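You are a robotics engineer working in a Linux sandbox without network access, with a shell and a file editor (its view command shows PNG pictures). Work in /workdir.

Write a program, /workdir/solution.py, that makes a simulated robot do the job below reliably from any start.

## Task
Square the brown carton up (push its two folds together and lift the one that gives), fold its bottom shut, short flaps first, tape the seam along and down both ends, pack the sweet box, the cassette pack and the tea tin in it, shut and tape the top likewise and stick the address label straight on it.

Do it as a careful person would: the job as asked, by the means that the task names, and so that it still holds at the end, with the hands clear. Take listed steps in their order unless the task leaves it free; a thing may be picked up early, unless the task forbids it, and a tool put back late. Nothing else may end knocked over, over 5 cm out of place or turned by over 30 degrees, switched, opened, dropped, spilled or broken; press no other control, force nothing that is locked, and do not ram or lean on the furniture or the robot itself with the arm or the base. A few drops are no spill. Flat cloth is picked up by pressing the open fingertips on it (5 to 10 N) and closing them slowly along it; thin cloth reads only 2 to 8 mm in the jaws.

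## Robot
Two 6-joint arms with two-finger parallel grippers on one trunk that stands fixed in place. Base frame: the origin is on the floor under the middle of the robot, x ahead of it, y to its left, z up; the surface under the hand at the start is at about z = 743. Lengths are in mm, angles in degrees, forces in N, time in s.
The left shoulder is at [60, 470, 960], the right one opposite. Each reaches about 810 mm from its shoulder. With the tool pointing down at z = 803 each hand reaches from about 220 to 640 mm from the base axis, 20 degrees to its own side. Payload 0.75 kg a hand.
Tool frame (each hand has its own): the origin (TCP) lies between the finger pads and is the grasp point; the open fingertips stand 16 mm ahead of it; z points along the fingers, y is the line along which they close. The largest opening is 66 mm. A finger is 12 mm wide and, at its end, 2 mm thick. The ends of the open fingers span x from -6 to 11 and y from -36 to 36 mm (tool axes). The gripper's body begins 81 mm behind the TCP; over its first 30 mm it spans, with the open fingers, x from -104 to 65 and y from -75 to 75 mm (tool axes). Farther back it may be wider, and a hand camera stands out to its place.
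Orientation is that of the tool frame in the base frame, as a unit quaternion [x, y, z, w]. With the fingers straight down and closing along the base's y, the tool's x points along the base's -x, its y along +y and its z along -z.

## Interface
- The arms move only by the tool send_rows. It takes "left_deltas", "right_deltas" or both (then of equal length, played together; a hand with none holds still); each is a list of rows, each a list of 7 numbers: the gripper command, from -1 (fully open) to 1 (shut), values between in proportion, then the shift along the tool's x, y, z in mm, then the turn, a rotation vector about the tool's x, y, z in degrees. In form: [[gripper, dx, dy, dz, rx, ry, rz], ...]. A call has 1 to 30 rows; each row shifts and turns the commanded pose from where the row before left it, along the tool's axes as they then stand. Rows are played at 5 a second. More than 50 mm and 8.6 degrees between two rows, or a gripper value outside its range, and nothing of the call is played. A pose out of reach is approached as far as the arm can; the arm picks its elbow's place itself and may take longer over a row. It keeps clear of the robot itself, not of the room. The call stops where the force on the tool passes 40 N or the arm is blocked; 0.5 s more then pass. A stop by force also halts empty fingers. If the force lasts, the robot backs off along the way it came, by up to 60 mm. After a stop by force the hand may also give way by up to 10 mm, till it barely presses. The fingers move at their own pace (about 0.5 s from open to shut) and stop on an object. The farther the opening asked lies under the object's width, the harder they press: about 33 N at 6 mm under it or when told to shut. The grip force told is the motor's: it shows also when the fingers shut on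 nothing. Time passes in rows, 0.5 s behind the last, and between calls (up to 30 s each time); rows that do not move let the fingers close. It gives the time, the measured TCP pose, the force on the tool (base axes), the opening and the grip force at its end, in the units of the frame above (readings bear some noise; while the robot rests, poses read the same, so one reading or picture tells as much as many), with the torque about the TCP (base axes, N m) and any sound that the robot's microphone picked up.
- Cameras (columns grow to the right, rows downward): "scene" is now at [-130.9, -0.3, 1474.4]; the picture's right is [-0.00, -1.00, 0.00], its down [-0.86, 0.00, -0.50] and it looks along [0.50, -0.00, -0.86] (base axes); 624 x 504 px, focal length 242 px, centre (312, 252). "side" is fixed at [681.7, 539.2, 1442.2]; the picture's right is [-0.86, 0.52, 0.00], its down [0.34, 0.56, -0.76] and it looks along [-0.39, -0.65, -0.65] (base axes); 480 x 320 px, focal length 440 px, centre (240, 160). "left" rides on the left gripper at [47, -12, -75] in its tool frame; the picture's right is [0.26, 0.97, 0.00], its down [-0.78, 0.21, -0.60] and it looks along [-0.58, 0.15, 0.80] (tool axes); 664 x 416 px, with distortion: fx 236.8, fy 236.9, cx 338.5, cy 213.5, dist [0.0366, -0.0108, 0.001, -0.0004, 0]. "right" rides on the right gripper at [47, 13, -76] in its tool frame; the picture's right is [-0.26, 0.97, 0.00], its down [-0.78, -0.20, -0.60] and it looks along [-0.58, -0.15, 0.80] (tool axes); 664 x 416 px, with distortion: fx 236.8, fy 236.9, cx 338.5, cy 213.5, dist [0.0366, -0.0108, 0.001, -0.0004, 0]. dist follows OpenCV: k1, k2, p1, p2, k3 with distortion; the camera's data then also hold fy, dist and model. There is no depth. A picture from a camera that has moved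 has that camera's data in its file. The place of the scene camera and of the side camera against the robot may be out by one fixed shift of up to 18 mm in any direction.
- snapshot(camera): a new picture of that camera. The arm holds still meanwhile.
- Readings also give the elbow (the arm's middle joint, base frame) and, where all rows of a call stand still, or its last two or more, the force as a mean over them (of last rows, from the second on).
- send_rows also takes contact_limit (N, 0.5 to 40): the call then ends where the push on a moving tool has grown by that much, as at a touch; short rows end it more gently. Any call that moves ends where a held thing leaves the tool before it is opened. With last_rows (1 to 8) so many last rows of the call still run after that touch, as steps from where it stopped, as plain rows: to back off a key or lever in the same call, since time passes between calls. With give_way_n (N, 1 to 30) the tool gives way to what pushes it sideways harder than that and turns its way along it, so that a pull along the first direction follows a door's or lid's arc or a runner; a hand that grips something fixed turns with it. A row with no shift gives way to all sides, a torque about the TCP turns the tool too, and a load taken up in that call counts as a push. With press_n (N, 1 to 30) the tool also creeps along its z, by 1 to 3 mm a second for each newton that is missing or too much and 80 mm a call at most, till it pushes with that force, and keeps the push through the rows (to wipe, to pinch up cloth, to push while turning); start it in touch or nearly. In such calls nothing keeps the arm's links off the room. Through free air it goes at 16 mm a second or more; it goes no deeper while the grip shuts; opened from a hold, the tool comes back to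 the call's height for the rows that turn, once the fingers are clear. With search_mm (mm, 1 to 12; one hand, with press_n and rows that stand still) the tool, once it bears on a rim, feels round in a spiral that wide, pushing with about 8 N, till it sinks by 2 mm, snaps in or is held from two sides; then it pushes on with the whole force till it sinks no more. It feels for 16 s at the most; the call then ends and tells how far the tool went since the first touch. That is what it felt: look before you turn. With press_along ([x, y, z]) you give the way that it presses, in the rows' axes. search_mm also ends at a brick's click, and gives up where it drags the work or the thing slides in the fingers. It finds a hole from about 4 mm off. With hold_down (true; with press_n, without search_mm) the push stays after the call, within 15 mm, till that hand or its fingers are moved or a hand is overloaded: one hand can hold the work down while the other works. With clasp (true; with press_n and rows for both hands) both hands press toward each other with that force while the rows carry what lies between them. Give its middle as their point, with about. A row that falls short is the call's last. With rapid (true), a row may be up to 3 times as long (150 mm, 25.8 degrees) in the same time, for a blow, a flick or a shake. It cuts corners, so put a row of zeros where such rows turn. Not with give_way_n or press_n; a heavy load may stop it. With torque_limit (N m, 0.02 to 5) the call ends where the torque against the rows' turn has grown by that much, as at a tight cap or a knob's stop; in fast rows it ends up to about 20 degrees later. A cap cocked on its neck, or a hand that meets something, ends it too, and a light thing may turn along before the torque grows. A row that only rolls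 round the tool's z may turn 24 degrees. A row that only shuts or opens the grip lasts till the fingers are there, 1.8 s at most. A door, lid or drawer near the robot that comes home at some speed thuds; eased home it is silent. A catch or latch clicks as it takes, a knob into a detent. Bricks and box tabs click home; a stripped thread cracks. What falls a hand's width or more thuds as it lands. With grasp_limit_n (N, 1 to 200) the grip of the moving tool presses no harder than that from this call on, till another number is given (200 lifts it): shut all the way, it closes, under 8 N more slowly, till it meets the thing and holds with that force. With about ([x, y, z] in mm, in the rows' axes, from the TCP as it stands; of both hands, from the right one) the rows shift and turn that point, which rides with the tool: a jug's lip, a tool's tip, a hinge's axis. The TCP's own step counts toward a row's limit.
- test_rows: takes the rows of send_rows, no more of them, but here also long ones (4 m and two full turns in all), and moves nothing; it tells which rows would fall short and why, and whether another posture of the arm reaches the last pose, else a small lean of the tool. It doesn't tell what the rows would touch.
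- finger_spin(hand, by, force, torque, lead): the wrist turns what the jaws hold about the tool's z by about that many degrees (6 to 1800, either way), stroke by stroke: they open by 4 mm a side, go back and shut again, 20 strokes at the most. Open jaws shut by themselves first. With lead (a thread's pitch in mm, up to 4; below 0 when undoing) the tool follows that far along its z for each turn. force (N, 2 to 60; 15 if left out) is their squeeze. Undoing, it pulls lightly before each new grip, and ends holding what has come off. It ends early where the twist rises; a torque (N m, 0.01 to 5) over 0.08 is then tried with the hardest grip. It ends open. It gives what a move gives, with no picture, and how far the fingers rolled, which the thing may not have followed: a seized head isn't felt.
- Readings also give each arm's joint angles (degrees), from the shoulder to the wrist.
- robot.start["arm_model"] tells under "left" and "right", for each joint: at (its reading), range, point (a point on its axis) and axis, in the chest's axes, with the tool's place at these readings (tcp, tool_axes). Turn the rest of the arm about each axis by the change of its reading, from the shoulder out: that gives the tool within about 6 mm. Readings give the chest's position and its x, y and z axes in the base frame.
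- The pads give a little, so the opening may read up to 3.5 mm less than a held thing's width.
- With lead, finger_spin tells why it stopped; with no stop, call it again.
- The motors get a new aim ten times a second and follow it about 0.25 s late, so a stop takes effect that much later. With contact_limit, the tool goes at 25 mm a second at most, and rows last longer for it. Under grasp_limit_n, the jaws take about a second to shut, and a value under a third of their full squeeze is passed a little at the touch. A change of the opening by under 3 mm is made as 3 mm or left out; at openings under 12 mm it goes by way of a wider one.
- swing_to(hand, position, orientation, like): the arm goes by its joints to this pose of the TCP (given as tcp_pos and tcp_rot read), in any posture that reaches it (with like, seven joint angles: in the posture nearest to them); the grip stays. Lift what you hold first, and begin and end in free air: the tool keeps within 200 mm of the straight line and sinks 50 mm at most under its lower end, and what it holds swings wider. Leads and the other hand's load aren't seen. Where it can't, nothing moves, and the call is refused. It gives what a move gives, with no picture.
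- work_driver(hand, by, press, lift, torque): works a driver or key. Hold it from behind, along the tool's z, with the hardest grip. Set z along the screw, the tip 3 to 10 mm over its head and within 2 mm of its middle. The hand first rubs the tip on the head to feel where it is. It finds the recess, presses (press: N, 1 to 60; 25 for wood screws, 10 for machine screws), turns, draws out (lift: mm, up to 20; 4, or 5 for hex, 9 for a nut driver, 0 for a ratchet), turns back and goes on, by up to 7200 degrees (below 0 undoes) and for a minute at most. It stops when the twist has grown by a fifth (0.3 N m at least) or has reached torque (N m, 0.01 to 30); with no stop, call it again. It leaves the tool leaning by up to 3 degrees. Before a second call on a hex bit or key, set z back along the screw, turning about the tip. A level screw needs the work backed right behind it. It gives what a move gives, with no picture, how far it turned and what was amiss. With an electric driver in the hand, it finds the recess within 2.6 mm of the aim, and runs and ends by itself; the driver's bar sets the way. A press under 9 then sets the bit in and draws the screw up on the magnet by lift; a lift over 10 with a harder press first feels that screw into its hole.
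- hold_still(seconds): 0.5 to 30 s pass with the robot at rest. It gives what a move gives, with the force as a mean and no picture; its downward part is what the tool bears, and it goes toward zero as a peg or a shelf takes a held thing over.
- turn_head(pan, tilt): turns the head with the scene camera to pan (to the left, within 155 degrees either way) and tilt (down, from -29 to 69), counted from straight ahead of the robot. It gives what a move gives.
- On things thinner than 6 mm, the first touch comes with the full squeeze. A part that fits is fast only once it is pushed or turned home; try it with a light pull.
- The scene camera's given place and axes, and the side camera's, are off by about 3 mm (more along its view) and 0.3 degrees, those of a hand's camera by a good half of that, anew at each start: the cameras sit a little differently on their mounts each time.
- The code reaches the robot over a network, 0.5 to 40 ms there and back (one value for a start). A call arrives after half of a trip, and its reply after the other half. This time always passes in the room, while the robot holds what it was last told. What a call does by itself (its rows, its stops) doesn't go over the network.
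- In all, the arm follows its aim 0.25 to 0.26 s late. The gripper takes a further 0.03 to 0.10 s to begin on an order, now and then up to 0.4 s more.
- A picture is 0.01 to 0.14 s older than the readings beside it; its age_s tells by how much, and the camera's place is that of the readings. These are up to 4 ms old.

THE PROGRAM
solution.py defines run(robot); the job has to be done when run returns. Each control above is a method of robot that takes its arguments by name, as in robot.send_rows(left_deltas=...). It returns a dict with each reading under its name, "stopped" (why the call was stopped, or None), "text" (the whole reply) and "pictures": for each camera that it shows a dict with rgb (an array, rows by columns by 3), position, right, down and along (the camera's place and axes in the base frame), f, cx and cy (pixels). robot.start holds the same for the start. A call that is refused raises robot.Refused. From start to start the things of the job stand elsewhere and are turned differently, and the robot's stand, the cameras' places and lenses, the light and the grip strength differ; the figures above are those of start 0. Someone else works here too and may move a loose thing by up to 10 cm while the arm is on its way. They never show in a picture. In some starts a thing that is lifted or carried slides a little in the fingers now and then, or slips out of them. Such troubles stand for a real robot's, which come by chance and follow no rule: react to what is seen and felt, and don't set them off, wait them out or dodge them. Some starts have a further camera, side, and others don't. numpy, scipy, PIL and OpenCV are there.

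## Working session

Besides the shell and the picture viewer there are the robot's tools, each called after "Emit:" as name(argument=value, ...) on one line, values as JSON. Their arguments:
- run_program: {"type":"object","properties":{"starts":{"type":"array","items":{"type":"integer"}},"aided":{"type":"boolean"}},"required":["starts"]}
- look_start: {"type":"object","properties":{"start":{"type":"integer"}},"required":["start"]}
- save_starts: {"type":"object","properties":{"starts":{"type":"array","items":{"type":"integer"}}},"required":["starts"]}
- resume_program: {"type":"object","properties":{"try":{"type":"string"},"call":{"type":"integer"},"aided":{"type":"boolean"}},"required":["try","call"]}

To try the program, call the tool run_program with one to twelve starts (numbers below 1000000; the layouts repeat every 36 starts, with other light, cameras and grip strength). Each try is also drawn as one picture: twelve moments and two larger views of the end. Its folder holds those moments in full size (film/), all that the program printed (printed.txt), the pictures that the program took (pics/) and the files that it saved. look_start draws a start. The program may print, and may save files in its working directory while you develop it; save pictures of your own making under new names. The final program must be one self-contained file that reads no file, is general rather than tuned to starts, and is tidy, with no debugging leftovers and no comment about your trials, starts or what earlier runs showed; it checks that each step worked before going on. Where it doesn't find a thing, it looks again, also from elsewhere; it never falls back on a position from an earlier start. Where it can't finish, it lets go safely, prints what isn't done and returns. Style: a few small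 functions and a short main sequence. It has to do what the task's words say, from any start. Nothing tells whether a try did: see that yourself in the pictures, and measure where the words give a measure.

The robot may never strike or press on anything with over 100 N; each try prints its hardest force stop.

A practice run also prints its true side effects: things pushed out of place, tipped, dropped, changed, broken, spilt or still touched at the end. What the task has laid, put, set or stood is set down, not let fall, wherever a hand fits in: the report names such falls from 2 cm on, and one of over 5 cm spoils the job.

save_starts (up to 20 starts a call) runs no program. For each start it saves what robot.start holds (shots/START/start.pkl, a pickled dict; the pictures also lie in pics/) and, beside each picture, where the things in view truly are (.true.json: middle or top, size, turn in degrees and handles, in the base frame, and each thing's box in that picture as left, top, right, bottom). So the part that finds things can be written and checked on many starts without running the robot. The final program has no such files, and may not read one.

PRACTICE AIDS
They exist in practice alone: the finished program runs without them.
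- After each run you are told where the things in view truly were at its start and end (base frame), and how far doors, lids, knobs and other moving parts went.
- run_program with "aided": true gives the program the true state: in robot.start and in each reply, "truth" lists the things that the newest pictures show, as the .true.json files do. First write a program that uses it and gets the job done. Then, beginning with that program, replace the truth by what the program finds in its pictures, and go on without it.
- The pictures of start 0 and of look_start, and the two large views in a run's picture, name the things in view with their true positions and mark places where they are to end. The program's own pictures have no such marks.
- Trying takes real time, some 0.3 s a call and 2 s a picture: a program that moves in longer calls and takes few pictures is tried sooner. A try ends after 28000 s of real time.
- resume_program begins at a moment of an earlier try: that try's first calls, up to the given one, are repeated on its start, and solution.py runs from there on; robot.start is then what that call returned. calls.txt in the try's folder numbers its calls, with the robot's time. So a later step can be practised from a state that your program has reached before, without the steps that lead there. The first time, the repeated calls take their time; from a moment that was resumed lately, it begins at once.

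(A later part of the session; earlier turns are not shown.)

Emit:
run_program(starts=[20,21,27,29,33,35,14,22,23,25,40,9], aided=true)

```text
start 20: the program ran to its end; ended at 1104 s after 526 calls; force stops 0; side effects: none; picture: runs/109_start20/film.png
truly, at the start (base frame, mm): brown carton middle [436.0, -144.0, 747.0], turned -95.0 degrees; sweet box middle [465.0, 33.0, 763.0], turned -156.0 degrees; brown carton inside top [389.0, -139.0, 823.0], turned -95.0 degrees; cassette pack middle [362.0, 226.0, 780.0], turned -119.0 degrees; tea tin middle [586.0, 249.0, 780.0], turned 137.0 degrees; address label middle [581.0, 89.0, 820.0], turned -95.0 degrees; brown carton left bottom flap middle [352.0, -101.0, 753.0], turned to 0.0 degrees (shut 90.0, open 0.0); brown carton front bottom flap middle [345.0, -135.0, 747.0], turned to 0.0 degrees (shut 90.0, open 0.0); brown carton left wall middle [439.0, -109.0, 753.0], turned to 2.0 degrees (shut 90.0, open 0.0); brown carton back bottom flap middle [331.0, -284.0, 756.0], turned to 0.0 degrees (shut 90.0, open 0.0); brown carton back wall middle [422.0, -293.0, 756.0], turned to 178.0 degrees (shut 90.0, open 0.0); brown carton left top flap middle [526.0, -117.0, 753.0], turned to 0.0 degrees (shut 90.0, open 0.0); brown carton front top flap middle [527.0, -152.0, 747.0], turned to 0.0 degrees (shut 90.0, open 0.0); brown carton back top flap middle [513.0, -301.0, 756.0], turned to 0.0 degrees (shut 90.0, open 0.0); label feeder middle [619.0, 85.0, 782.0], turned -95.0 degrees
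truly, at the end (base frame, mm): brown carton middle [455.0, -60.0, 800.0], turned -39.0 degrees; address label middle [439.0, -95.0, 855.0], turned -130.0 degrees; red tape gun middle [419.0, -534.0, 774.0], turned 4.0 degrees; brown carton back wall middle [357.0, -179.0, 800.0], turned to 89.4 degrees (shut 90.0, open 0.0); brown carton back top flap middle [381.0, -149.0, 853.0], turned to 90.2 degrees (shut 90.0, open 0.0); brown carton right top flap middle [464.0, -165.0, 849.0], turned to 90.0 degrees (shut 90.0, open 0.0)
truly, parts that move: brown carton left bottom flap turns from 90 (shut) to 0 (open) degrees: 0 at the start, 0 to 145.9 on the way, 89.7 at the end; brown carton front bottom flap turns from 90 (shut) to 0 (open) degrees: 0 at the start, 0 to 90.4 on the way, 90 at the end; brown carton left wall turns from 90 (shut) to 0 (open) degrees: 2 at the start, 2 to 135 on the way, 90.6 at the end; brown carton back bottom flap turns from 90 (shut) to 0 (open) degrees: 0 at the start, 0 to 90.4 on the way, 90 at the end; brown carton back wall turns from 90 (shut) to 0 (open) degrees: 178 at the start, 45 to 178 on the way, 89.4 at the end; brown carton left top flap turns from 90 (shut) to 0 (open) degrees: 0 at the start, 0 to 90 on the way, 90 at the end; brown carton front top flap turns from 90 (shut) to 0 (open) degrees: 0 at the start, -92 to 90.3 on the way, 90.3 at the end; brown carton back top flap turns from 90 (shut) to 0 (open) degrees: 0 at the start, -102.5 to 90.3 on the way, 90.2 at the end

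start 21: the program ran to its end; ended at 657 s after 347 calls; force stops 0; side effects: carton back bottom is still touched; carton front bottom is still touched; pc tea is still touched; pc sweet is still touched; pc tapes is still touched; picture: runs/109_start21/film.png
truly, at the start (base frame, mm): brown carton middle [586.0, -251.0, 733.0], turned -83.0 degrees; sweet box middle [389.0, -47.0, 749.0], turned 100.0 degrees; brown carton inside top [540.0, -257.0, 810.0], turned -83.0 degrees; cassette pack middle [341.0, 137.0, 766.0], turned -122.0 degrees; tea tin middle [634.0, 230.0, 766.0], turned 72.0 degrees; address label middle [480.0, 30.0, 806.0], turned -83.0 degrees; label feeder middle [517.0, 35.0, 769.0], turned -83.0 degrees; brown carton left bottom flap middle [495.0, -227.0, 739.0], turned to 0.0 degrees (shut 90.0, open 0.0); brown carton front bottom flap middle [496.0, -262.0, 733.0], turned to 0.0 degrees (shut 90.0, open 0.0); brown carton back bottom flap middle [513.0, -411.0, 742.0], turned to 0.0 degrees (shut 90.0, open 0.0); brown carton left wall middle [582.0, -217.0, 739.0], turned to 2.0 degrees (shut 90.0, open 0.0); brown carton back wall middle [604.0, -400.0, 742.0], turned to 178.0 degrees (shut 90.0, open 0.0)
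truly, at the end (base frame, mm): brown carton middle [346.0, -147.0, 860.0], turned -40.0 degrees; sweet box middle [-48.0, -3.0, 851.0], turned -150.0 degrees; brown carton inside top [395.0, -88.0, 907.0], turned -40.0 degrees; cassette pack middle [49.0, -84.0, 868.0], turned 150.0 degrees; tea tin middle [49.0, 76.0, 868.0], turned 102.0 degrees; address label middle [507.0, 32.0, 806.0], turned -81.0 degrees; brown carton left bottom flap middle [339.0, -41.0, 909.0], turned to 90.1 degrees (shut 90.0, open 0.0); brown carton back bottom flap middle [421.0, -59.0, 913.0], turned to 90.3 degrees (shut 90.0, open 0.0); brown carton front bottom flap middle [370.0, -118.0, 913.0], turned to 90.3 degrees (shut 90.0, open 0.0); brown carton left wall middle [310.0, -16.0, 860.0], turned to 89.7 degrees (shut 90.0, open 0.0); brown carton back wall middle [445.0, -30.0, 860.0], turned to 90.3 degrees (shut 90.0, open 0.0); brown carton right bottom flap middle [452.0, -136.0, 909.0], turned to 90.1 degrees (shut 90.0, open 0.0); brown carton left top flap middle [311.0, -16.0, 773.0], turned to 1.1 degrees (shut 90.0, open 0.0); brown carton right wall middle [481.0, -160.0, 860.0], turned to 89.7 degrees (shut 90.0, open 0.0); brown carton back top flap middle [444.0, -31.0, 769.0], turned to 2.8 degrees (shut 90.0, open 0.0); label feeder middle [544.0, 38.0, 769.0], turned -81.0 degrees
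truly, parts that move: brown carton left bottom flap turns from 90 (shut) to 0 (open) degrees: 0 at the start, 0 to 151.9 on the way, 90.1 at the end; brown carton front bottom flap turns from 90 (shut) to 0 (open) degrees: 0 at the start, 0 to 90.9 on the way, 90.3 at the end; brown carton back bottom flap turns from 90 (shut) to 0 (open) degrees: 0 at the start, 0 to 90.9 on the way, 90.3 at the end; brown carton left wall turns from 90 (shut) to 0 (open) degrees: 2 at the start, 2 to 135 on the way, 89.7 at the end; brown carton back wall turns from 90 (shut) to 0 (open) degrees: 178 at the start, 45 to 178 on the way, 90.3 at the end; brown carton left top flap turns from 90 (shut) to 0 (open) degrees: 0 at the start, 0 to 1.9 on the way, 1.1 at the end; brown carton front top flap turns from 90 (shut) to 0 (open) degrees: 0 at the start, -2.3 to 2.2 on the way, -1 at the end; brown carton back top flap turns from 90 (shut) to 0 (open) degrees: 0 at the start, 0 to 4.2 on the way, 2.8 at the end

start 27: the program ran to its end; ended at 1101 s after 541 calls; force stops 0; side effects: none; picture: runs/109_start27/film.png
truly, at the start (base frame, mm): brown carton middle [483.0, -235.0, 741.0], turned -55.0 degrees; sweet box middle [462.0, 60.0, 757.0], turned 52.0 degrees; brown carton inside top [445.0, -262.0, 818.0], turned -55.0 degrees; cassette pack middle [313.0, 37.0, 774.0], turned 5.0 degrees; tea tin middle [427.0, 192.0, 774.0], turned 27.0 degrees; address label middle [602.0, 33.0, 814.0], turned -60.0 degrees; brown carton left bottom flap middle [391.0, -256.0, 748.0], turned to 0.0 degrees (shut 90.0, open 0.0); brown carton front bottom flap middle [408.0, -287.0, 741.0], turned to 0.0 degrees (shut 90.0, open 0.0); brown carton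 left wall middle [463.0, -206.0, 748.0], turned to 2.0 degrees (shut 90.0, open 0.0); brown carton left top flap middle [535.0, -156.0, 748.0], turned to 0.0 degrees (shut 90.0, open 0.0); brown carton front top flap middle [559.0, -183.0, 741.0], turned to 0.0 degrees (shut 90.0, open 0.0); brown carton back bottom flap middle [493.0, -410.0, 750.0], turned to 0.0 degrees (shut 90.0, open 0.0); brown carton back wall middle [569.0, -358.0, 750.0], turned to 178.0 degrees (shut 90.0, open 0.0); brown carton back top flap middle [644.0, -306.0, 750.0], turned to 0.0 degrees (shut 90.0, open 0.0); label feeder middle [635.0, 52.0, 777.0], turned -60.0 degrees
truly, at the end (base frame, mm): brown carton middle [474.0, -87.0, 794.0], turned -42.0 degrees; address label middle [453.0, -119.0, 849.0], turned -131.0 degrees; brown carton back top flap middle [396.0, -172.0, 847.0], turned to 90.2 degrees (shut 90.0, open 0.0); brown carton back wall middle [370.0, -200.0, 794.0], turned to 89.6 degrees (shut 90.0, open 0.0); brown carton right top flap middle [477.0, -192.0, 844.0], turned to 89.9 degrees (shut 90.0, open 0.0); red tape gun middle [608.0, -637.0, 768.0], turned 44.0 degrees; brown carton right wall middle [505.0, -218.0, 794.0], turned to 90.4 degrees (shut 90.0, open 0.0)
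truly, parts that move: brown carton left bottom flap turns from 90 (shut) to 0 (open) degrees: 0 at the start, 0 to 151.4 on the way, 89.7 at the end; brown carton front bottom flap turns from 90 (shut) to 0 (open) degrees: 0 at the start, -0.9 to 90.4 on the way, 90 at the end; brown carton left wall turns from 90 (shut) to 0 (open) degrees: 2 at the start, 2 to 135 on the way, 90.4 at the end; brown carton left top flap turns from 90 (shut) to 0 (open) degrees: 0 at the start, 0 to 92.1 on the way, 89.9 at the end; brown carton front top flap turns from 90 (shut) to 0 (open) degrees: 0 at the start, -95.7 to 90.3 on the way, 90.3 at the end; brown carton back bottom flap turns from 90 (shut) to 0 (open) degrees: 0 at the start, -1.5 to 90.5 on the way, 90 at the end; brown carton back wall turns from 90 (shut) to 0 (open) degrees: 178 at the start, 45 to 178 on the way, 89.6 at the end; brown carton back top flap turns from 90 (shut) to 0 (open) degrees: 0 at the start, -100.3 to 90.3 on the way, 90.2 at the end

start 29: the program ran to its end; ended at 1120 s after 551 calls; force stops 0; side effects: none; picture: runs/109_start29/film.png
truly, at the start (base frame, mm): brown carton middle [367.0, -205.0, 745.0], turned -73.0 degrees; sweet box middle [563.0, -137.0, 761.0], turned 71.0 degrees; brown carton inside top [322.0, -219.0, 821.0], turned -73.0 degrees; cassette pack middle [342.0, 30.0, 778.0], turned -46.0 degrees; tea tin middle [425.0, 212.0, 778.0], turned -13.0 degrees; address label middle [559.0, 97.0, 818.0], turned -116.0 degrees; brown carton left wall middle [357.0, -171.0, 751.0], turned to 2.0 degrees (shut 90.0, open 0.0); brown carton left bottom flap middle [274.0, -197.0, 751.0], turned to 0.0 degrees (shut 90.0, open 0.0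); brown carton front bottom flap middle [280.0, -232.0, 745.0], turned to 0.0 degrees (shut 90.0, open 0.0); brown carton left top flap middle [441.0, -146.0, 751.0], turned to 0.0 degrees (shut 90.0, open 0.0); brown carton front top flap middle [455.0, -178.0, 745.0], turned to 0.0 degrees (shut 90.0, open 0.0); brown carton back wall middle [412.0, -348.0, 754.0], turned to 178.0 degrees (shut 90.0, open 0.0); brown carton back bottom flap middle [324.0, -375.0, 754.0], turned to 0.0 degrees (shut 90.0, open 0.0); brown carton back top flap middle [499.0, -321.0, 754.0], turned to 0.0 degrees (shut 90.0, open 0.0); label feeder middle [594.0, 80.0, 780.0], turned -116.0 degrees; brown carton leaflet middle [733.0, -293.0, 876.0], turned -91.0 degrees
truly, at the end (base frame, mm): brown carton middle [462.0, -51.0, 798.0], turned -39.0 degrees; address label middle [444.0, -84.0, 853.0], turned -129.0 degrees; red tape gun middle [392.0, -613.0, 772.0], turned 1.0 degrees; brown carton back wall middle [363.0, -169.0, 798.0], turned to 89.2 degrees (shut 90.0, open 0.0); brown carton back top flap middle [387.0, -139.0, 851.0], turned to 90.2 degrees (shut 90.0, open 0.0); brown carton right top flap middle [470.0, -156.0, 847.0], turned to 89.9 degrees (shut 90.0, open 0.0)
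truly, parts that move: brown carton left wall turns from 90 (shut) to 0 (open) degrees: 2 at the start, 2 to 135 on the way, 90.8 at the end; brown carton left bottom flap turns from 90 (shut) to 0 (open) degrees: 0 at the start, 0 to 153.6 on the way, 89.7 at the end; brown carton front bottom flap turns from 90 (shut) to 0 (open) degrees: 0 at the start, 0 to 90.6 on the way, 90 at the end; brown carton left top flap turns from 90 (shut) to 0 (open) degrees: 0 at the start, 0 to 93.7 on the way, 89.9 at the end; brown carton front top flap turns from 90 (shut) to 0 (open) degrees: 0 at the start, -95.4 to 90.3 on the way, 90.3 at the end; brown carton back wall turns from 90 (shut) to 0 (open) degrees: 178 at the start, 45 to 178 on the way, 89.2 at the end; brown carton back bottom flap turns from 90 (shut) to 0 (open) degrees: 0 at the start, 0 to 90.7 on the way, 90 at the end; brown carton back top flap turns from 90 (shut) to 0 (open) degrees: 0 at the start, -101.8 to 90.3 on the way, 90.2 at the end

start 33: the program ran to its end; ended at 1002 s after 505 calls; force stops 0; side effects: none; picture: runs/109_start33/film.png
truly, at the start (base frame, mm): brown carton middle [467.0, -90.0, 738.0], turned -58.0 degrees; sweet box middle [414.0, 139.0, 754.0], turned 3.0 degrees; brown carton inside top [427.0, -115.0, 815.0], turned -58.0 degrees; cassette pack middle [474.0, 254.0, 771.0], turned 0.0 degrees; tea tin middle [475.0, 333.0, 771.0], turned -92.0 degrees; address label middle [670.0, 167.0, 811.0], turned -103.0 degrees; brown carton left bottom flap middle [375.0, -107.0, 744.0], turned to 0.0 degrees (shut 90.0, open 0.0); brown carton front bottom flap middle [390.0, -139.0, 738.0], turned to 0.0 degrees (shut 90.0, open 0.0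); brown carton left wall middle [449.0, -60.0, 744.0], turned to 2.0 degrees (shut 90.0, open 0.0); brown carton back bottom flap middle [469.0, -266.0, 747.0], turned to 0.0 degrees (shut 90.0, open 0.0); brown carton left top flap middle [523.0, -14.0, 744.0], turned to 0.0 degrees (shut 90.0, open 0.0); brown carton front top flap middle [545.0, -42.0, 738.0], turned to 0.0 degrees (shut 90.0, open 0.0); brown carton back wall middle [547.0, -217.0, 747.0], turned to 178.0 degrees (shut 90.0, open 0.0); brown carton right wall middle [565.0, -247.0, 741.0], turned to 2.0 degrees (shut 90.0, open 0.0); brown carton back top flap middle [624.0, -169.0, 747.0], turned to 0.0 degrees (shut 90.0, open 0.0); label feeder middle [707.0, 158.0, 774.0], turned -103.0 degrees
truly, at the end (base frame, mm): brown carton middle [503.0, -56.0, 791.0], turned -39.0 degrees; address label middle [429.0, -141.0, 846.0], turned -129.0 degrees; red tape gun middle [574.0, -449.0, 765.0], turned 29.0 degrees; brown carton back wall middle [404.0, -173.0, 791.0], turned to 89.2 degrees (shut 90.0, open 0.0); brown carton back top flap middle [428.0, -144.0, 844.0], turned to 90.2 degrees (shut 90.0, open 0.0)
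truly, parts that move: brown carton left bottom flap turns from 90 (shut) to 0 (open) degrees: 0 at the start, 0 to 156.7 on the way, 89.7 at the end; brown carton front bottom flap turns from 90 (shut) to 0 (open) degrees: 0 at the start, 0 to 90.6 on the way, 90 at the end; brown carton left wall turns from 90 (shut) to 0 (open) degrees: 2 at the start, 2 to 135 on the way, 90.8 at the end; brown carton back bottom flap turns from 90 (shut) to 0 (open) degrees: 0 at the start, 0 to 90.6 on the way, 90 at the end; brown carton left top flap turns from 90 (shut) to 0 (open) degrees: 0 at the start, 0 to 93.8 on the way, 89.9 at the end; brown carton front top flap turns from 90 (shut) to 0 (open) degrees: 0 at the start, -89 to 90.3 on the way, 90.2 at the end; brown carton back wall turns from 90 (shut) to 0 (open) degrees: 178 at the start, 45 to 178 on the way, 89.2 at the end; brown carton right wall turns from 90 (shut) to 0 (open) degrees: 2 at the start, 2 to 135 on the way, 90.8 at the end

start 35: the program ran to its end; ended at 1059 s after 509 calls; force stops 0; side effects: none; picture: runs/109_start35/film.png
truly, at the start (base frame, mm): brown carton middle [359.0, -215.0, 744.0], turned -107.0 degrees; sweet box middle [346.0, 10.0, 760.0], turned -10.0 degrees; brown carton inside top [314.0, -201.0, 821.0], turned -107.0 degrees; cassette pack middle [369.0, 123.0, 777.0], turned 155.0 degrees; tea tin middle [387.0, 235.0, 777.0], turned -138.0 degrees; address label middle [529.0, 103.0, 817.0], turned -97.0 degrees; label feeder middle [566.0, 98.0, 780.0], turned -97.0 degrees; brown carton left bottom flap middle [286.0, -156.0, 751.0], turned to 0.0 degrees (shut 90.0, open 0.0); brown carton left wall middle [369.0, -181.0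, 751.0], turned to 2.0 degrees (shut 90.0, open 0.0); brown carton back wall middle [316.0, -358.0, 753.0], turned to 178.0 degrees (shut 90.0, open 0.0); brown carton front bottom flap middle [272.0, -188.0, 744.0], turned to 0.0 degrees (shut 90.0, open 0.0); brown carton back top flap middle [403.0, -385.0, 753.0], turned to 0.0 degrees (shut 90.0, open 0.0); brown carton front top flap middle [447.0, -241.0, 744.0], turned to 0.0 degrees (shut 90.0, open 0.0); brown carton left top flap middle [453.0, -207.0, 751.0], turned to 0.0 degrees (shut 90.0, open 0.0); brown carton back bottom flap middle [228.0, -332.0, 753.0], turned to 0.0 degrees (shut 90.0, open 0.0); brown carton leaflet middle [706.0, -230.0, 875.0], turned -80.0 degrees
truly, at the end (base frame, mm): brown carton middle [453.0, -61.0, 797.0], turned -39.0 degrees; address label middle [430.0, -93.0, 852.0], turned -129.0 degrees; red tape gun middle [361.0, -628.0, 771.0], turned 11.0 degrees; brown carton back top flap middle [378.0, -150.0, 850.0], turned to 90.2 degrees (shut 90.0, open 0.0); brown carton back wall middle [354.0, -179.0, 797.0], turned to 89.1 degrees (shut 90.0, open 0.0); brown carton right top flap middle [461.0, -166.0, 847.0], turned to 90.0 degrees (shut 90.0, open 0.0)
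truly, parts that move: brown carton left bottom flap turns from 90 (shut) to 0 (open) degrees: 0 at the start, 0 to 148.9 on the way, 89.7 at the end; brown carton left wall turns from 90 (shut) to 0 (open) degrees: 2 at the start, 2 to 135 on the way, 90.9 at the end; brown carton back wall turns from 90 (shut) to 0 (open) degrees: 178 at the start, 45 to 178 on the way, 89.1 at the end; brown carton front bottom flap turns from 90 (shut) to 0 (open) degrees: 0 at the start, 0 to 90.6 on the way, 90 at the end; brown carton back top flap turns from 90 (shut) to 0 (open) degrees: 0 at the start, -99.1 to 90.3 on the way, 90.2 at the end; brown carton front top flap turns from 90 (shut) to 0 (open) degrees: 0 at the start, -90.3 to 90.3 on the way, 90.3 at the end; brown carton left top flap turns from 90 (shut) to 0 (open) degrees: 0 at the start, 0 to 94.5 on the way, 90 at the end; brown carton back bottom flap turns from 90 (shut) to 0 (open) degrees: 0 at the start, 0 to 90.6 on the way, 90 at the end

start 14: the program ran to its end; ended at 1048 s after 498 calls; force stops 0; side effects: none; picture: runs/109_start14/film.png
truly, at the start (base frame, mm): brown carton middle [332.0, -266.0, 732.0], turned -92.0 degrees; sweet box middle [373.0, -13.0, 749.0], turned -170.0 degrees; brown carton inside top [285.0, -264.0, 809.0], turned -92.0 degrees; cassette pack middle [429.0, 81.0, 766.0], turned -171.0 degrees; tea tin middle [347.0, 237.0, 766.0], turned 58.0 degrees; address label middle [576.0, 74.0, 806.0], turned -112.0 degrees; brown carton left wall middle [334.0, -230.0, 739.0], turned to 2.0 degrees (shut 90.0, open 0.0); brown carton left top flap middle [421.0, -234.0, 739.0], turned to 0.0 degrees (shut 90.0, open 0.0); brown carton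 left bottom flap middle [246.0, -227.0, 739.0], turned to 0.0 degrees (shut 90.0, open 0.0); brown carton front top flap middle [424.0, -269.0, 732.0], turned to 0.0 degrees (shut 90.0, open 0.0); brown carton front bottom flap middle [241.0, -262.0, 732.0], turned to 0.0 degrees (shut 90.0, open 0.0); brown carton back wall middle [327.0, -415.0, 742.0], turned to 178.0 degrees (shut 90.0, open 0.0); brown carton back top flap middle [418.0, -419.0, 742.0], turned to 0.0 degrees (shut 90.0, open 0.0); brown carton back bottom flap middle [236.0, -412.0, 742.0], turned to 0.0 degrees (shut 90.0, open 0.0); label feeder middle [611.0, 60.0, 768.0], turned -112.0 degrees; brown carton leaflet middle [695.0, -262.0, 863.0], turned -100.0 degrees
truly, at the end (base frame, mm): brown carton middle [463.0, -61.0, 786.0], turned -43.0 degrees; address label middle [435.0, -93.0, 841.0], turned -133.0 degrees; red tape gun middle [452.0, -608.0, 760.0], turned 1.0 degrees; brown carton back top flap middle [382.0, -144.0, 839.0], turned to 90.2 degrees (shut 90.0, open 0.0); brown carton back wall middle [356.0, -171.0, 786.0], turned to 89.2 degrees (shut 90.0, open 0.0); brown carton right top flap middle [464.0, -166.0, 835.0], turned to 90.0 degrees (shut 90.0, open 0.0)
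truly, parts that move: brown carton left wall turns from 90 (shut) to 0 (open) degrees: 2 at the start, 2 to 135 on the way, 90.8 at the end; brown carton left top flap turns from 90 (shut) to 0 (open) degrees: 0 at the start, 0 to 94.9 on the way, 90 at the end; brown carton left bottom flap turns from 90 (shut) to 0 (open) degrees: 0 at the start, 0 to 147.7 on the way, 89.7 at the end; brown carton front top flap turns from 90 (shut) to 0 (open) degrees: 0 at the start, -92.9 to 90.3 on the way, 90.3 at the end; brown carton front bottom flap turns from 90 (shut) to 0 (open) degrees: 0 at the start, -1 to 90.8 on the way, 90 at the end; brown carton back wall turns from 90 (shut) to 0 (open) degrees: 178 at the start, 45 to 178 on the way, 89.2 at the end; brown carton back top flap turns from 90 (shut) to 0 (open) degrees: 0 at the start, -100.1 to 90.3 on the way, 90.2 at the end; brown carton back bottom flap turns from 90 (shut) to 0 (open) degrees: 0 at the start, -1.5 to 90.8 on the way, 90 at the end

start 22: the program ran to its end; ended at 1082 s after 514 calls; force stops 0; side effects: none; picture: runs/109_start22/film.png
truly, at the start (base frame, mm): sweet box middle [414.0, -7.0, 768.0], turned -6.0 degrees; brown carton inside top [396.0, -197.0, 828.0], turned -98.0 degrees; cassette pack middle [493.0, 200.0, 785.0], turned -109.0 degrees; tea tin middle [574.0, 147.0, 785.0], turned 122.0 degrees; address label middle [598.0, 23.0, 825.0], turned -98.0 degrees; brown carton left bottom flap middle [361.0, -156.0, 758.0], turned to 0.0 degrees (shut 90.0, open 0.0); brown carton front bottom flap middle [352.0, -190.0, 751.0], turned to 0.0 degrees (shut 90.0, open 0.0); brown carton left wall middle [448.0, -168.0, 758.0], turned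 to 2.0 degrees (shut 90.0, open 0.0); brown carton back bottom flap middle [332.0, -339.0, 760.0], turned to 0.0 degrees (shut 90.0, open 0.0); brown carton back wall middle [422.0, -351.0, 760.0], turned to 178.0 degrees (shut 90.0, open 0.0); brown carton left top flap middle [534.0, -180.0, 758.0], turned to 0.0 degrees (shut 90.0, open 0.0); brown carton front top flap middle [533.0, -216.0, 751.0], turned to 0.0 degrees (shut 90.0, open 0.0); brown carton back top flap middle [513.0, -364.0, 760.0], turned to 0.0 degrees (shut 90.0, open 0.0); label feeder middle [636.0, 18.0, 787.0], turned -98.0 degrees
truly, at the end (base frame, mm): brown carton middle [452.0, -85.0, 804.0], turned -42.0 degrees; address label middle [428.0, -114.0, 859.0], turned -132.0 degrees; red tape gun middle [411.0, -597.0, 779.0], turned 1.0 degrees; brown carton back top flap middle [373.0, -170.0, 858.0], turned to 90.2 degrees (shut 90.0, open 0.0); brown carton back wall middle [348.0, -198.0, 804.0], turned to 89.3 degrees (shut 90.0, open 0.0); brown carton right top flap middle [455.0, -190.0, 854.0], turned to 90.0 degrees (shut 90.0, open 0.0); brown carton right wall middle [483.0, -217.0, 804.0], turned to 90.7 degrees (shut 90.0, open 0.0)
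truly, parts that move: brown carton left bottom flap turns from 90 (shut) to 0 (open) degrees: 0 at the start, 0 to 151.1 on the way, 89.7 at the end; brown carton front bottom flap turns from 90 (shut) to 0 (open) degrees: 0 at the start, -1.4 to 90.5 on the way, 90 at the end; brown carton left wall turns from 90 (shut) to 0 (open) degrees: 2 at the start, 2 to 135 on the way, 90.7 at the end; brown carton back bottom flap turns from 90 (shut) to 0 (open) degrees: 0 at the start, -1.4 to 90.5 on the way, 90 at the end; brown carton back wall turns from 90 (shut) to 0 (open) degrees: 178 at the start, 45 to 178 on the way, 89.3 at the end; brown carton left top flap turns from 90 (shut) to 0 (open) degrees: 0 at the start, 0 to 92 on the way, 90 at the end; brown carton front top flap turns from 90 (shut) to 0 (open) degrees: 0 at the start, -87.7 to 90.3 on the way, 90.3 at the end; brown carton back top flap turns from 90 (shut) to 0 (open) degrees: 0 at the start, -102.2 to 90.3 on the way, 90.2 at the end

start 23: the program ran to its end; ended at 1033 s after 511 calls; force stops 0; side effects: none; picture: runs/109_start23/film.png
truly, at the start (base frame, mm): brown carton middle [501.0, -79.0, 734.0], turned -85.0 degrees; sweet box middle [364.0, 54.0, 750.0], turned 10.0 degrees; brown carton inside top [454.0, -83.0, 811.0], turned -85.0 degrees; cassette pack middle [284.0, 200.0, 767.0], turned 62.0 degrees; tea tin middle [443.0, 190.0, 767.0], turned 88.0 degrees; address label middle [532.0, 133.0, 807.0], turned -82.0 degrees; brown carton front bottom flap middle [410.0, -87.0, 734.0], turned to 0.0 degrees (shut 90.0, open 0.0); brown carton left bottom flap middle [411.0, -51.0, 741.0], turned to 0.0 degrees (shut 90.0, open 0.0);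 brown carton back bottom flap middle [422.0, -236.0, 743.0], turned to 0.0 degrees (shut 90.0, open 0.0); label feeder middle [570.0, 138.0, 770.0], turned -82.0 degrees; brown carton left wall middle [498.0, -44.0, 741.0], turned to 2.0 degrees (shut 90.0, open 0.0); brown carton back wall middle [513.0, -228.0, 743.0], turned to 178.0 degrees (shut 90.0, open 0.0); brown carton left top flap middle [585.0, -37.0, 741.0], turned to 0.0 degrees (shut 90.0, open 0.0); brown carton front top flap middle [592.0, -71.0, 734.0], turned to 0.0 degrees (shut 90.0, open 0.0); brown carton back top flap middle [604.0, -221.0, 743.0], turned to 0.0 degrees (shut 90.0, open 0.0)
truly, at the end (base frame, mm): brown carton middle [460.0, -52.0, 787.0], turned -39.0 degrees; address label middle [438.0, -87.0, 842.0], turned -130.0 degrees; red tape gun middle [515.0, -513.0, 761.0], turned 17.0 degrees; brown carton back top flap middle [387.0, -141.0, 840.0], turned to 90.2 degrees (shut 90.0, open 0.0); brown carton back wall middle [363.0, -171.0, 787.0], turned to 89.3 degrees (shut 90.0, open 0.0); brown carton right top flap middle [469.0, -157.0, 837.0], turned to 90.0 degrees (shut 90.0, open 0.0)
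truly, parts that move: brown carton front bottom flap turns from 90 (shut) to 0 (open) degrees: 0 at the start, -0.1 to 90.3 on the way, 90 at the end; brown carton left bottom flap turns from 90 (shut) to 0 (open) degrees: 0 at the start, 0 to 146.1 on the way, 89.7 at the end; brown carton back bottom flap turns from 90 (shut) to 0 (open) degrees: 0 at the start, 0 to 90.3 on the way, 90 at the end; brown carton left wall turns from 90 (shut) to 0 (open) degrees: 2 at the start, 2 to 135 on the way, 90.7 at the end; brown carton back wall turns from 90 (shut) to 0 (open) degrees: 178 at the start, 45 to 178 on the way, 89.3 at the end; brown carton left top flap turns from 90 (shut) to 0 (open) degrees: 0 at the start, 0 to 90.1 on the way, 90 at the end; brown carton front top flap turns from 90 (shut) to 0 (open) degrees: 0 at the start, -90.4 to 90.3 on the way, 90.3 at the end; brown carton back top flap turns from 90 (shut) to 0 (open) degrees: 0 at the start, -102.2 to 90.3 on the way, 90.2 at the end

start 25: the program ran to its end; ended at 1092 s after 526 calls; force stops 0; side effects: none; picture: runs/109_start25/film.png
truly, at the start (base frame, mm): brown carton middle [471.0, -12.0, 748.0], turned -89.0 degrees; sweet box middle [412.0, 379.0, 764.0], turned -68.0 degrees; brown carton inside top [424.0, -13.0, 825.0], turned -89.0 degrees; cassette pack middle [334.0, 143.0, 781.0], turned 17.0 degrees; tea tin middle [302.0, 329.0, 781.0], turned 2.0 degrees; address label middle [473.0, 218.0, 821.0], turned -94.0 degrees; brown carton front bottom flap middle [380.0, -14.0, 748.0], turned to 0.0 degrees (shut 90.0, open 0.0); brown carton back bottom flap middle [384.0, -164.0, 757.0], turned to 0.0 degrees (shut 90.0, open 0.0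); brown carton left bottom flap middle [383.0, 21.0, 755.0], turned to 0.0 degrees (shut 90.0, open 0.0); brown carton back wall middle [475.0, -162.0, 757.0], turned to 178.0 degrees (shut 90.0, open 0.0); brown carton left wall middle [470.0, 23.0, 755.0], turned to 2.0 degrees (shut 90.0, open 0.0); brown carton front top flap middle [563.0, -10.0, 748.0], turned to 0.0 degrees (shut 90.0, open 0.0); brown carton left top flap middle [558.0, 25.0, 755.0], turned to 0.0 degrees (shut 90.0, open 0.0); brown carton back top flap middle [566.0, -160.0, 757.0], turned to 0.0 degrees (shut 90.0, open 0.0); label feeder middle [511.0, 216.0, 784.0], turned -94.0 degrees; red tape gun middle [456.0, -384.0, 775.0], turned 9.0 degrees
truly, at the end (base frame, mm): brown carton middle [460.0, -52.0, 801.0], turned -40.0 degrees; address label middle [388.0, -140.0, 856.0], turned -131.0 degrees; red tape gun middle [457.0, -385.0, 775.0], turned 9.0 degrees; brown carton back wall middle [359.0, -168.0, 801.0], turned to 89.3 degrees (shut 90.0, open 0.0); brown carton back top flap middle [384.0, -139.0, 854.0], turned to 90.2 degrees (shut 90.0, open 0.0); brown carton right top flap middle [466.0, -157.0, 851.0], turned to 89.9 degrees (shut 90.0, open 0.0)
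truly, parts that move: brown carton front bottom flap turns from 90 (shut) to 0 (open) degrees: 0 at the start, 0 to 90.7 on the way, 90 at the end; brown carton back bottom flap turns from 90 (shut) to 0 (open) degrees: 0 at the start, 0 to 90.7 on the way, 90 at the end; brown carton left bottom flap turns from 90 (shut) to 0 (open) degrees: 0 at the start, 0 to 149.4 on the way, 89.7 at the end; brown carton back wall turns from 90 (shut) to 0 (open) degrees: 178 at the start, 45 to 178 on the way, 89.3 at the end; brown carton left wall turns from 90 (shut) to 0 (open) degrees: 2 at the start, 2 to 135 on the way, 90.7 at the end; brown carton front top flap turns from 90 (shut) to 0 (open) degrees: 0 at the start, -93.2 to 90.3 on the way, 90.2 at the end; brown carton left top flap turns from 90 (shut) to 0 (open) degrees: 0 at the start, 0 to 91.4 on the way, 89.9 at the end; brown carton back top flap turns from 90 (shut) to 0 (open) degrees: 0 at the start, -101.6 to 90.3 on the way, 90.2 at the end

start 40: the program ran to its end; ended at 483 s after 249 calls; force stops 0; side effects: carton front bottom is still touched; pc tea is still touched; pc sweet is still touched; pc tapes is still touched; picture: runs/109_start40/film.png
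truly, at the start (base frame, mm): brown carton middle [428.0, -281.0, 752.0], turned -89.0 degrees; sweet box middle [436.0, -117.0, 768.0], turned -12.0 degrees; brown carton inside top [381.0, -281.0, 828.0], turned -89.0 degrees; cassette pack middle [489.0, 169.0, 785.0], turned 93.0 degrees; tea tin middle [345.0, 106.0, 785.0], turned -19.0 degrees; address label middle [548.0, -34.0, 825.0], turned -89.0 degrees; label feeder middle [586.0, -34.0, 787.0], turned -89.0 degrees; brown carton left bottom flap middle [340.0, -247.0, 758.0], turned to 0.0 degrees (shut 90.0, open 0.0); brown carton front bottom flap middle [337.0, -282.0, 752.0], turned to 0.0 degrees (shut 90.0, open 0.0); brown carton left wall middle [428.0, -246.0, 758.0], turned to 2.0 degrees (shut 90.0, open 0.0); brown carton left top flap middle [515.0, -244.0, 758.0], turned to 0.0 degrees (shut 90.0, open 0.0); brown carton back bottom flap middle [339.0, -432.0, 761.0], turned to 0.0 degrees (shut 90.0, open 0.0); brown carton front top flap middle [519.0, -280.0, 752.0], turned to 0.0 degrees (shut 90.0, open 0.0); brown carton back wall middle [430.0, -431.0, 761.0], turned to 178.0 degrees (shut 90.0, open 0.0); brown carton right bottom flap middle [343.0, -467.0, 754.0], turned to -0.0 degrees (shut 90.0, open 0.0); brown carton right wall middle [431.0, -466.0, 754.0], turned to 2.0 degrees (shut 90.0, open 0.0)
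truly, at the end (base frame, mm): brown carton middle [320.0, -142.0, 800.0], turned -60.0 degrees; cassette pack middle [52.0, -81.0, 868.0], turned -30.0 degrees; brown carton back bottom flap middle [302.0, -293.0, 894.0], turned to 0.0 degrees (shut 90.0, open 0.0); brown carton right bottom flap middle [325.0, -325.0, 797.0], turned to -0.2 degrees (shut 90.0, open 0.0); brown carton back wall middle [381.0, -246.0, 894.0], turned to 116.5 degrees (shut 90.0, open 0.0); red tape gun middle [448.0, -672.0, 779.0], turned 11.0 degrees; brown carton right wall middle [401.0, -281.0, 797.0], turned to 63.5 degrees (shut 90.0, open 0.0); brown carton back top flap middle [459.0, -200.0, 894.0], turned to 0.0 degrees (shut 90.0, open 0.0); brown carton left bottom flap middle [224.0, -152.0, 898.0], turned to -1.3 degrees (shut 90.0, open 0.0); brown carton front bottom flap middle [241.0, -189.0, 800.0], turned to 1.3 degrees (shut 90.0, open 0.0); brown carton right top flap middle [476.0, -236.0, 798.0], turned to 1.2 degrees (shut 90.0, open 0.0); brown carton left wall middle [300.0, -108.0, 897.0], turned to 63.5 degrees (shut 90.0, open 0.0)
truly, parts that move: brown carton left bottom flap turns from 90 (shut) to 0 (open) degrees: 0 at the start, -1.4 to 0.5 on the way, -1.3 at the end; brown carton front bottom flap turns from 90 (shut) to 0 (open) degrees: 0 at the start, 0 to 7.4 on the way, 1.3 at the end; brown carton left wall turns from 90 (shut) to 0 (open) degrees: 2 at the start, 2 to 135 on the way, 63.5 at the end; brown carton left top flap turns from 90 (shut) to 0 (open) degrees: 0 at the start, -0.1 to 0.2 on the way, -0.1 at the end; brown carton back bottom flap turns from 90 (shut) to 0 (open) degrees: 0 at the start, 0 to 0 on the way, 0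 at the end; brown carton front top flap turns from 90 (shut) to 0 (open) degrees: 0 at the start, 0 to 6.1 on the way, 1.2 at the end; brown carton back wall turns from 90 (shut) to 0 (open) degrees: 178 at the start, 45 to 178 on the way, 116.5 at the end; brown carton right bottom flap turns from 90 (shut) to 0 (open) degrees: -0 at the start, -1.1 to -0 on the way, -0.2 at the end

start 9: the program ran to its end; ended at 1140 s after 537 calls; force stops 0; side effects: none; picture: runs/109_start9/film.png
truly, at the start (base frame, mm): brown carton middle [302.0, -318.0, 749.0], turned -73.0 degrees; sweet box middle [380.0, -128.0, 765.0], turned -10.0 degrees; brown carton inside top [257.0, -332.0, 825.0], turned -73.0 degrees; cassette pack middle [360.0, 113.0, 782.0], turned 176.0 degrees; tea tin middle [334.0, -1.0, 782.0], turned 135.0 degrees; address label middle [485.0, -13.0, 822.0], turned -96.0 degrees; brown carton left wall middle [292.0, -285.0, 755.0], turned to 2.0 degrees (shut 90.0, open 0.0); brown carton front top flap middle [390.0, -292.0, 749.0], turned to 0.0 degrees (shut 90.0, open 0.0); brown carton left top flap middle [376.0, -260.0, 755.0], turned to 0.0 degrees (shut 90.0, open 0.0); brown carton back wall middle [345.0, -462.0, 758.0], turned to 178.0 degrees (shut 90.0, open 0.0); brown carton back top flap middle [432.0, -436.0, 758.0], turned to 0.0 degrees (shut 90.0, open 0.0); label feeder middle [523.0, -17.0, 784.0], turned -96.0 degrees; brown carton left bottom flap middle [208.0, -310.0, 755.0], turned to 0.0 degrees (shut 90.0, open 0.0); brown carton front bottom flap middle [215.0, -344.0, 749.0], turned to 0.0 degrees (shut 90.0, open 0.0); brown carton back bottom flap middle [257.0, -488.0, 758.0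], turned to 0.0 degrees (shut 90.0, open 0.0); brown carton leaflet middle [631.0, -397.0, 880.0], turned -105.0 degrees
truly, at the end (base frame, mm): brown carton middle [436.0, -70.0, 802.0], turned -40.0 degrees; address label middle [406.0, -103.0, 857.0], turned -130.0 degrees; red tape gun middle [292.0, -735.0, 776.0], turned -8.0 degrees; brown carton leaflet middle [631.0, -397.0, 880.0], turned -105.0 degrees; brown carton back top flap middle [361.0, -158.0, 855.0], turned to 90.2 degrees (shut 90.0, open 0.0); brown carton back wall middle [336.0, -187.0, 802.0], turned to 89.5 degrees (shut 90.0, open 0.0); brown carton right top flap middle [443.0, -175.0, 851.0], turned to 90.0 degrees (shut 90.0, open 0.0); brown carton right wall middle [472.0, -200.0, 802.0], turned to 90.5 degrees (shut 90.0, open 0.0)
truly, parts that move: brown carton left wall turns from 90 (shut) to 0 (open) degrees: 2 at the start, 2 to 135 on the way, 90.5 at the end; brown carton front top flap turns from 90 (shut) to 0 (open) degrees: 0 at the start, -94.6 to 90.3 on the way, 90.3 at the end; brown carton left top flap turns from 90 (shut) to 0 (open) degrees: 0 at the start, 0 to 91.4 on the way, 89.9 at the end; brown carton back wall turns from 90 (shut) to 0 (open) degrees: 178 at the start, 45 to 178 on the way, 89.5 at the end; brown carton back top flap turns from 90 (shut) to 0 (open) degrees: 0 at the start, -104.4 to 90.3 on the way, 90.2 at the end; brown carton left bottom flap turns from 90 (shut) to 0 (open) degrees: 0 at the start, 0 to 147 on the way, 89.7 at the end; brown carton front bottom flap turns from 90 (shut) to 0 (open) degrees: 0 at the start, 0 to 90.5 on the way, 90 at the end; brown carton back bottom flap turns from 90 (shut) to 0 (open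) degrees: 0 at the start, 0 to 90.4 on the way, 90 at the end
```

```bash
cd /workdir && W=1300 ./o2; cat dev/ends.py; timeout 100 python3 dev/ends.py 109 20 27 29 33 35 14 22 23 25 9
```

```text
== 109_start9
0:survey@1 plan 4 2:shelve@67 o6 held sweet slid (-12 0 -5) err (-9 0 -1) 7:drag@112 g(0) g(-1 1) 8:square@140 g(0 0) [o18 cart moved 28] 24:park@530 cpu 91 t 1140.0 
== 109_start14
0:survey@1 tea (0 4 0) tape(4 3 0) cart(3 6 0) plan 4 7:drag@101 g(-1) 8:square@112 g(-1 0) [o14 cart moved 29] 24:park@491 cpu 78 t 1048.3 
== 109_start20
0:survey@1 swee(1 4 0) cass(-1 4 1) tea (3 6 0) feed(2 4 0) leaf(9 1 -1) plan 7 3:shelve@88 o9 held sweet slid (-8 1 1) err (-8 4 5) o10 sweet (-41 8 180) the sweet box is not where it should be FAILED the sweet box is not where it should be shelve put locate o11 sought sweet (-43 9 0 87) False [-41.0, 8.0, 851.0] 0.0 0 7:drag@116 g(1) g(-2 1) g(-3 1) 8:square@154 g(-3 1) 24:park@519 cpu 90 t 1103.8 
== 109_start21
0:survey@1 plan -1 7:drag@113 g(0) g(-1 -1) 8:square@141 g(0 -2) 10:bend@178 !! 187  21 (right hand): the held thing left the tool; the commanded pose is n [-0.3, 1.9, -0.5] [1.5, 2.2, 0.5] !! 188  1 (right hand): the held thing left the tool; the commanded pose is no [-1.3, 3.3, -0.3] [2.2, -0.5, 0.3] 11:tape@193 !! 248  7 (right hand): the held thing left the tool; the commanded pose is no [-1.3, 1.0, 4.0] [-0.9, 1.0, -0.5] FAILED the tape gun is not where it should be bring pick rise o32 sought tape (590 -619 28 0) False [592.0, -619.0, 760.0] 28.0 0 [281 thud] !! 281  28 (right hand): the held thing left the tool; the commanded pose is n [-2.3, 1.4, 1.3] [0.0, 0.9, 0.2] FAILED the tape gun is not where it should be lay_down put reach o36 sought tape (577 -620 40 0) False [596.0, -638.0, 777.0] 46.0 90 o37 tape (596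 -638 46) err (-19 18 -6 0) the tape gun is not where it should be FAILED the tape gun is not where it should be lay_down pick approach o38 sought tape (533 -723 109 0) False [596.0, -638.0, 777.0] 46.0 90 FAILED the right hand does not get at the tape gun lay_down pick approach FAILED the right hand does not get at the tape gun lay_down pick approach FAILED the right hand does not get at the tape gun tape attempt lay_down o39 carto (90) (90 90 90 90) (394 -90 -40) 
== 109_start22
0:survey@1 tape(9 6 0) feed(1 4 0) leaf(3 6 0) plan 6 7:drag@105 g(1) [o12 cart moved 29] g(-2 2) 8:square@131 g(-2 1) [o16 cart moved 27] 19:tape@393 o62 held tape slid (-4 1 1) err (9 -8 -1) 24:park@507 cpu 81 t 1082.1 
== 109_start23
0:survey@1 plan 7 7:drag@101 g(0) 8:square@112 g(-1 -2) 10:bend@149 !! 158  21 (left hand): the held thing left the tool; the commanded pose is no [-1.8, 1.0, 0.8] [-1.1, 0.4, -0.3] 11:tape@164 [212 refused ] 19:tape@385 [435 refused ] 24:park@504 cpu 79 t 1033.3 
== 109_start25
0:survey@1 plan 7 7:drag@113 g(-2) 8:square@124 g(0 -3) 22:label@488 [500 refused ] 24:park@519 cpu 91 t 1092.4 
== 109_start27
0:survey@1 plan 7 1:shelve@53 [o2 cass moved 39] o2 casse (341 85 4) err (-6 -14 6 0) [o3 cass moved 47] 7:drag@108 g(0) g(-2 0) g(-1 0) 8:square@150 g(-1 0) [o20 cart moved 25] 10:bend@186 !! 194  21 (right hand): the held thing left the tool; the commanded pose is n [-0.9, 4.2, 1.1] [1.6, 0.2, 1.1] !! 195  1 (right hand): the held thing left the tool; the commanded pose is no [-1.6, 3.4, -0.7] [1.4, 0.9, 0.7] 11:tape@200 [flaps (89 92 90 92) (89 92 90 76)] o34 held tape slid (-11 5 17) err (1 2 -3) 19:tape@414 [o62 cart moved 27] 24:park@534 cpu 95 t 1100.5 
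== 109_start29
0:survey@1 plan 5 2:shelve@69 o6 held tea t slid (-4 1 -1) err (-4 8 0) 7:drag@116 g(-1) g(0 0) g(-2 1) 8:square@155 g(-2 -2) 10:bend@191 !! 199  21 (right hand): the held thing left the tool; the commanded pose is n [-2.6, 4.4, -2.2] [-1.2, -0.9, 0.3] 11:tape@205 o34 held tape slid (10 -1 8) err (-1 -1 -1) 24:park@544 cpu 86 t 1119.8 
== 109_start33
0:survey@1 plan 7 7:drag@102 g(-2) g(-2 -1) 8:square@130 g(-2 -3) 19:tape@395 [432 refused ] 22:label@468 [480 refused ] 24:park@499 cpu 83 t 1002.2 
== 109_start35
0:survey@1 swee(0 -4 -1) feed(1 -4 0) cart(2 -4 0) leaf(-4 -5 0) plan 6 2:shelve@67 [o5 tea moved 62] 7:drag@103 g(0) g(-3 1) g(-3 0) 8:square@142 g(-2 -2) 11:tape@191 o32 held tape slid (1 0 0) err (8 -3 0) 19:tape@401 o64 held tape slid (1 0 2) err (9 -3 0) 24:park@502 cpu 83 t 1058.5 
== 109_start40
0:survey@1 cass(2 -5 0) tea (2 -4 0) tape(4 4 0) feed(1 -5 0) leaf(-1 -6 -1) plan 4 3:shelve@86 o9 held sweet slid (2 0 -3) err (-8 -6 -5) 7:drag@104 g(0) 8:square@115 g(-2 -1) [o14 cart moved 32] 9:roll@137 truth misfit (100) o16 carto (89) (-9 0 0 0) (304 -130 -90) err (2) (0 0 10 0) (26 0 0 0) 10:bend@153 truth misfit (99) o17 carto (89) (-5 0 0 0) (304 -130 -90) err (3) (0 0 6 0) (20 -3 -2 0) truth misfit (89) [o18 cart moved 79] o18 carto (79) (2 -1 0 0) (300 -146 -92) err (12) (-14 91 9 90) (94 -25 -3 0) [flaps (-12 90 9 90) (-13 90 9 1)] FAILED the flaps do not stay folded bend check_flaps truth misfit (98) o19 carto (79) (-13 -1 0 0) (309 -146 -94) err (12) (0 91 5 0) (85 -26 -1 0) truth misfit (90) o20 carto (89) (2 -1 0 0) (298 -129 -92) err (2) (-9 91 8 0) (30 0 1 0) truth misfit (100) o21 carto (89) (2 -1 0 0) (307 -129 -92) err (2) (-7 91 5 0) (19 -1 -1 0) truth misfit (88) [o22 cart moved 74] o22 carto (75) (2 -1 0 0) (294 -142 -92) err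 (12) (-10 91 4 90) (94 -29 1 0) 11:tape@199 truth misfit (97) o23 carto (75) (-11 -1 0 0) (303 -142 -94) err (13) (0 91 2 90) (85 -29 3 0) truth misfit (84) o24 carto (66) (2 -1 0 -1) (345 -182 -72) err (21) (-10 91 3 92) (65 72 32 0) the carton is not where it should be FAILED the carton is not where it should be tape slide expect o
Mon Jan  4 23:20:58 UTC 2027
import cv2,glob,sys,numpy as np
ims=[]
for d in sorted(glob.glob(f'/workdir/runs/{sys.argv[1]}_*'),key=lambda d:int(d.split('start')[1])):
    if len(sys.argv)>2 and d.split('start')[1] not in sys.argv[2:]: continue
    n=lambda c:sorted(glob.glob(f'{d}/pics/*_{c}.png'),key=lambda p:int(p.split('/')[-1].split('_')[0]))
    im=cv2.resize(cv2.imread(n('scene')[-2])[165:315,210:410],None,fx=2,fy=2,interpolation=cv2.INTER_CUBIC)
    s=cv2.imread(n('side')[-1])[20:260,60:460] if n('side') else np.zeros((240,400,3),np.uint8)
    ims.append(cv2.putText(np.vstack([im,s]),d.split('start')[1],(5,20),0,.7,(0,255,255),2))
cv2.imwrite('/workdir/v/a.png',np.hstack(ims))
```

View /workdir/v/a.png

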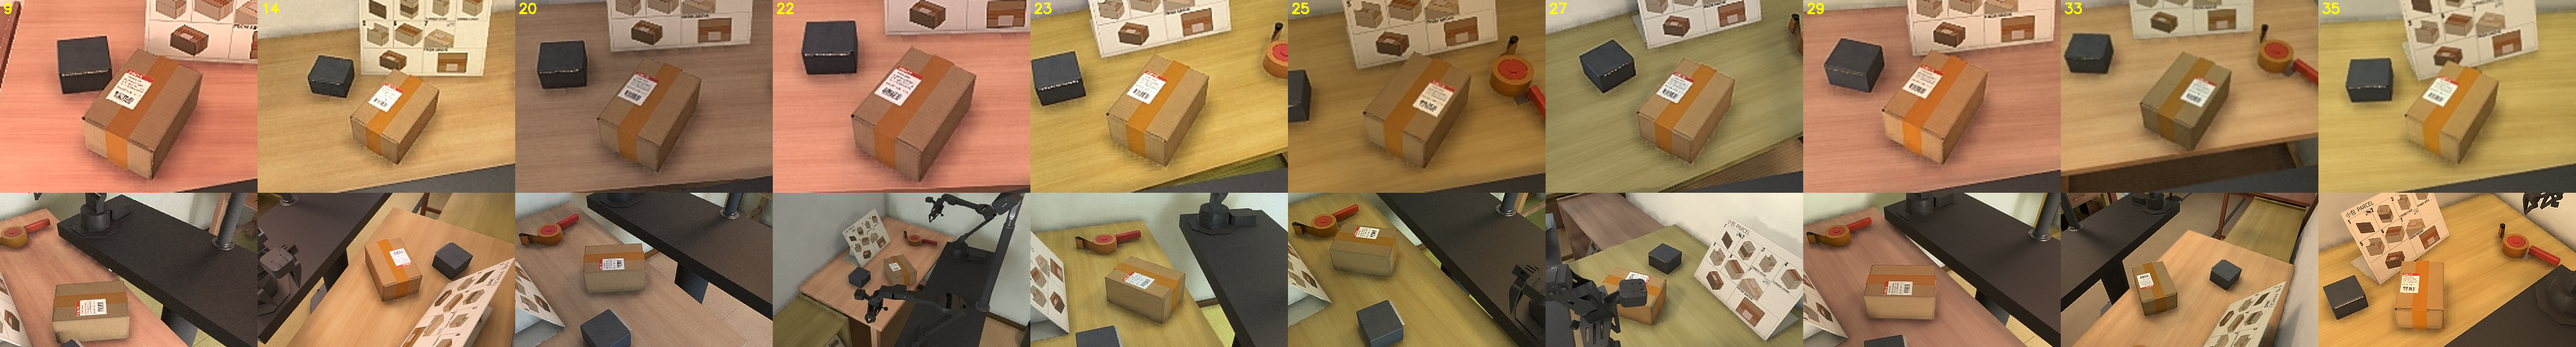

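```bash
cd /workdir && ./mkfinal && cp -r src bak/src109
```

```text
1834 lines
```

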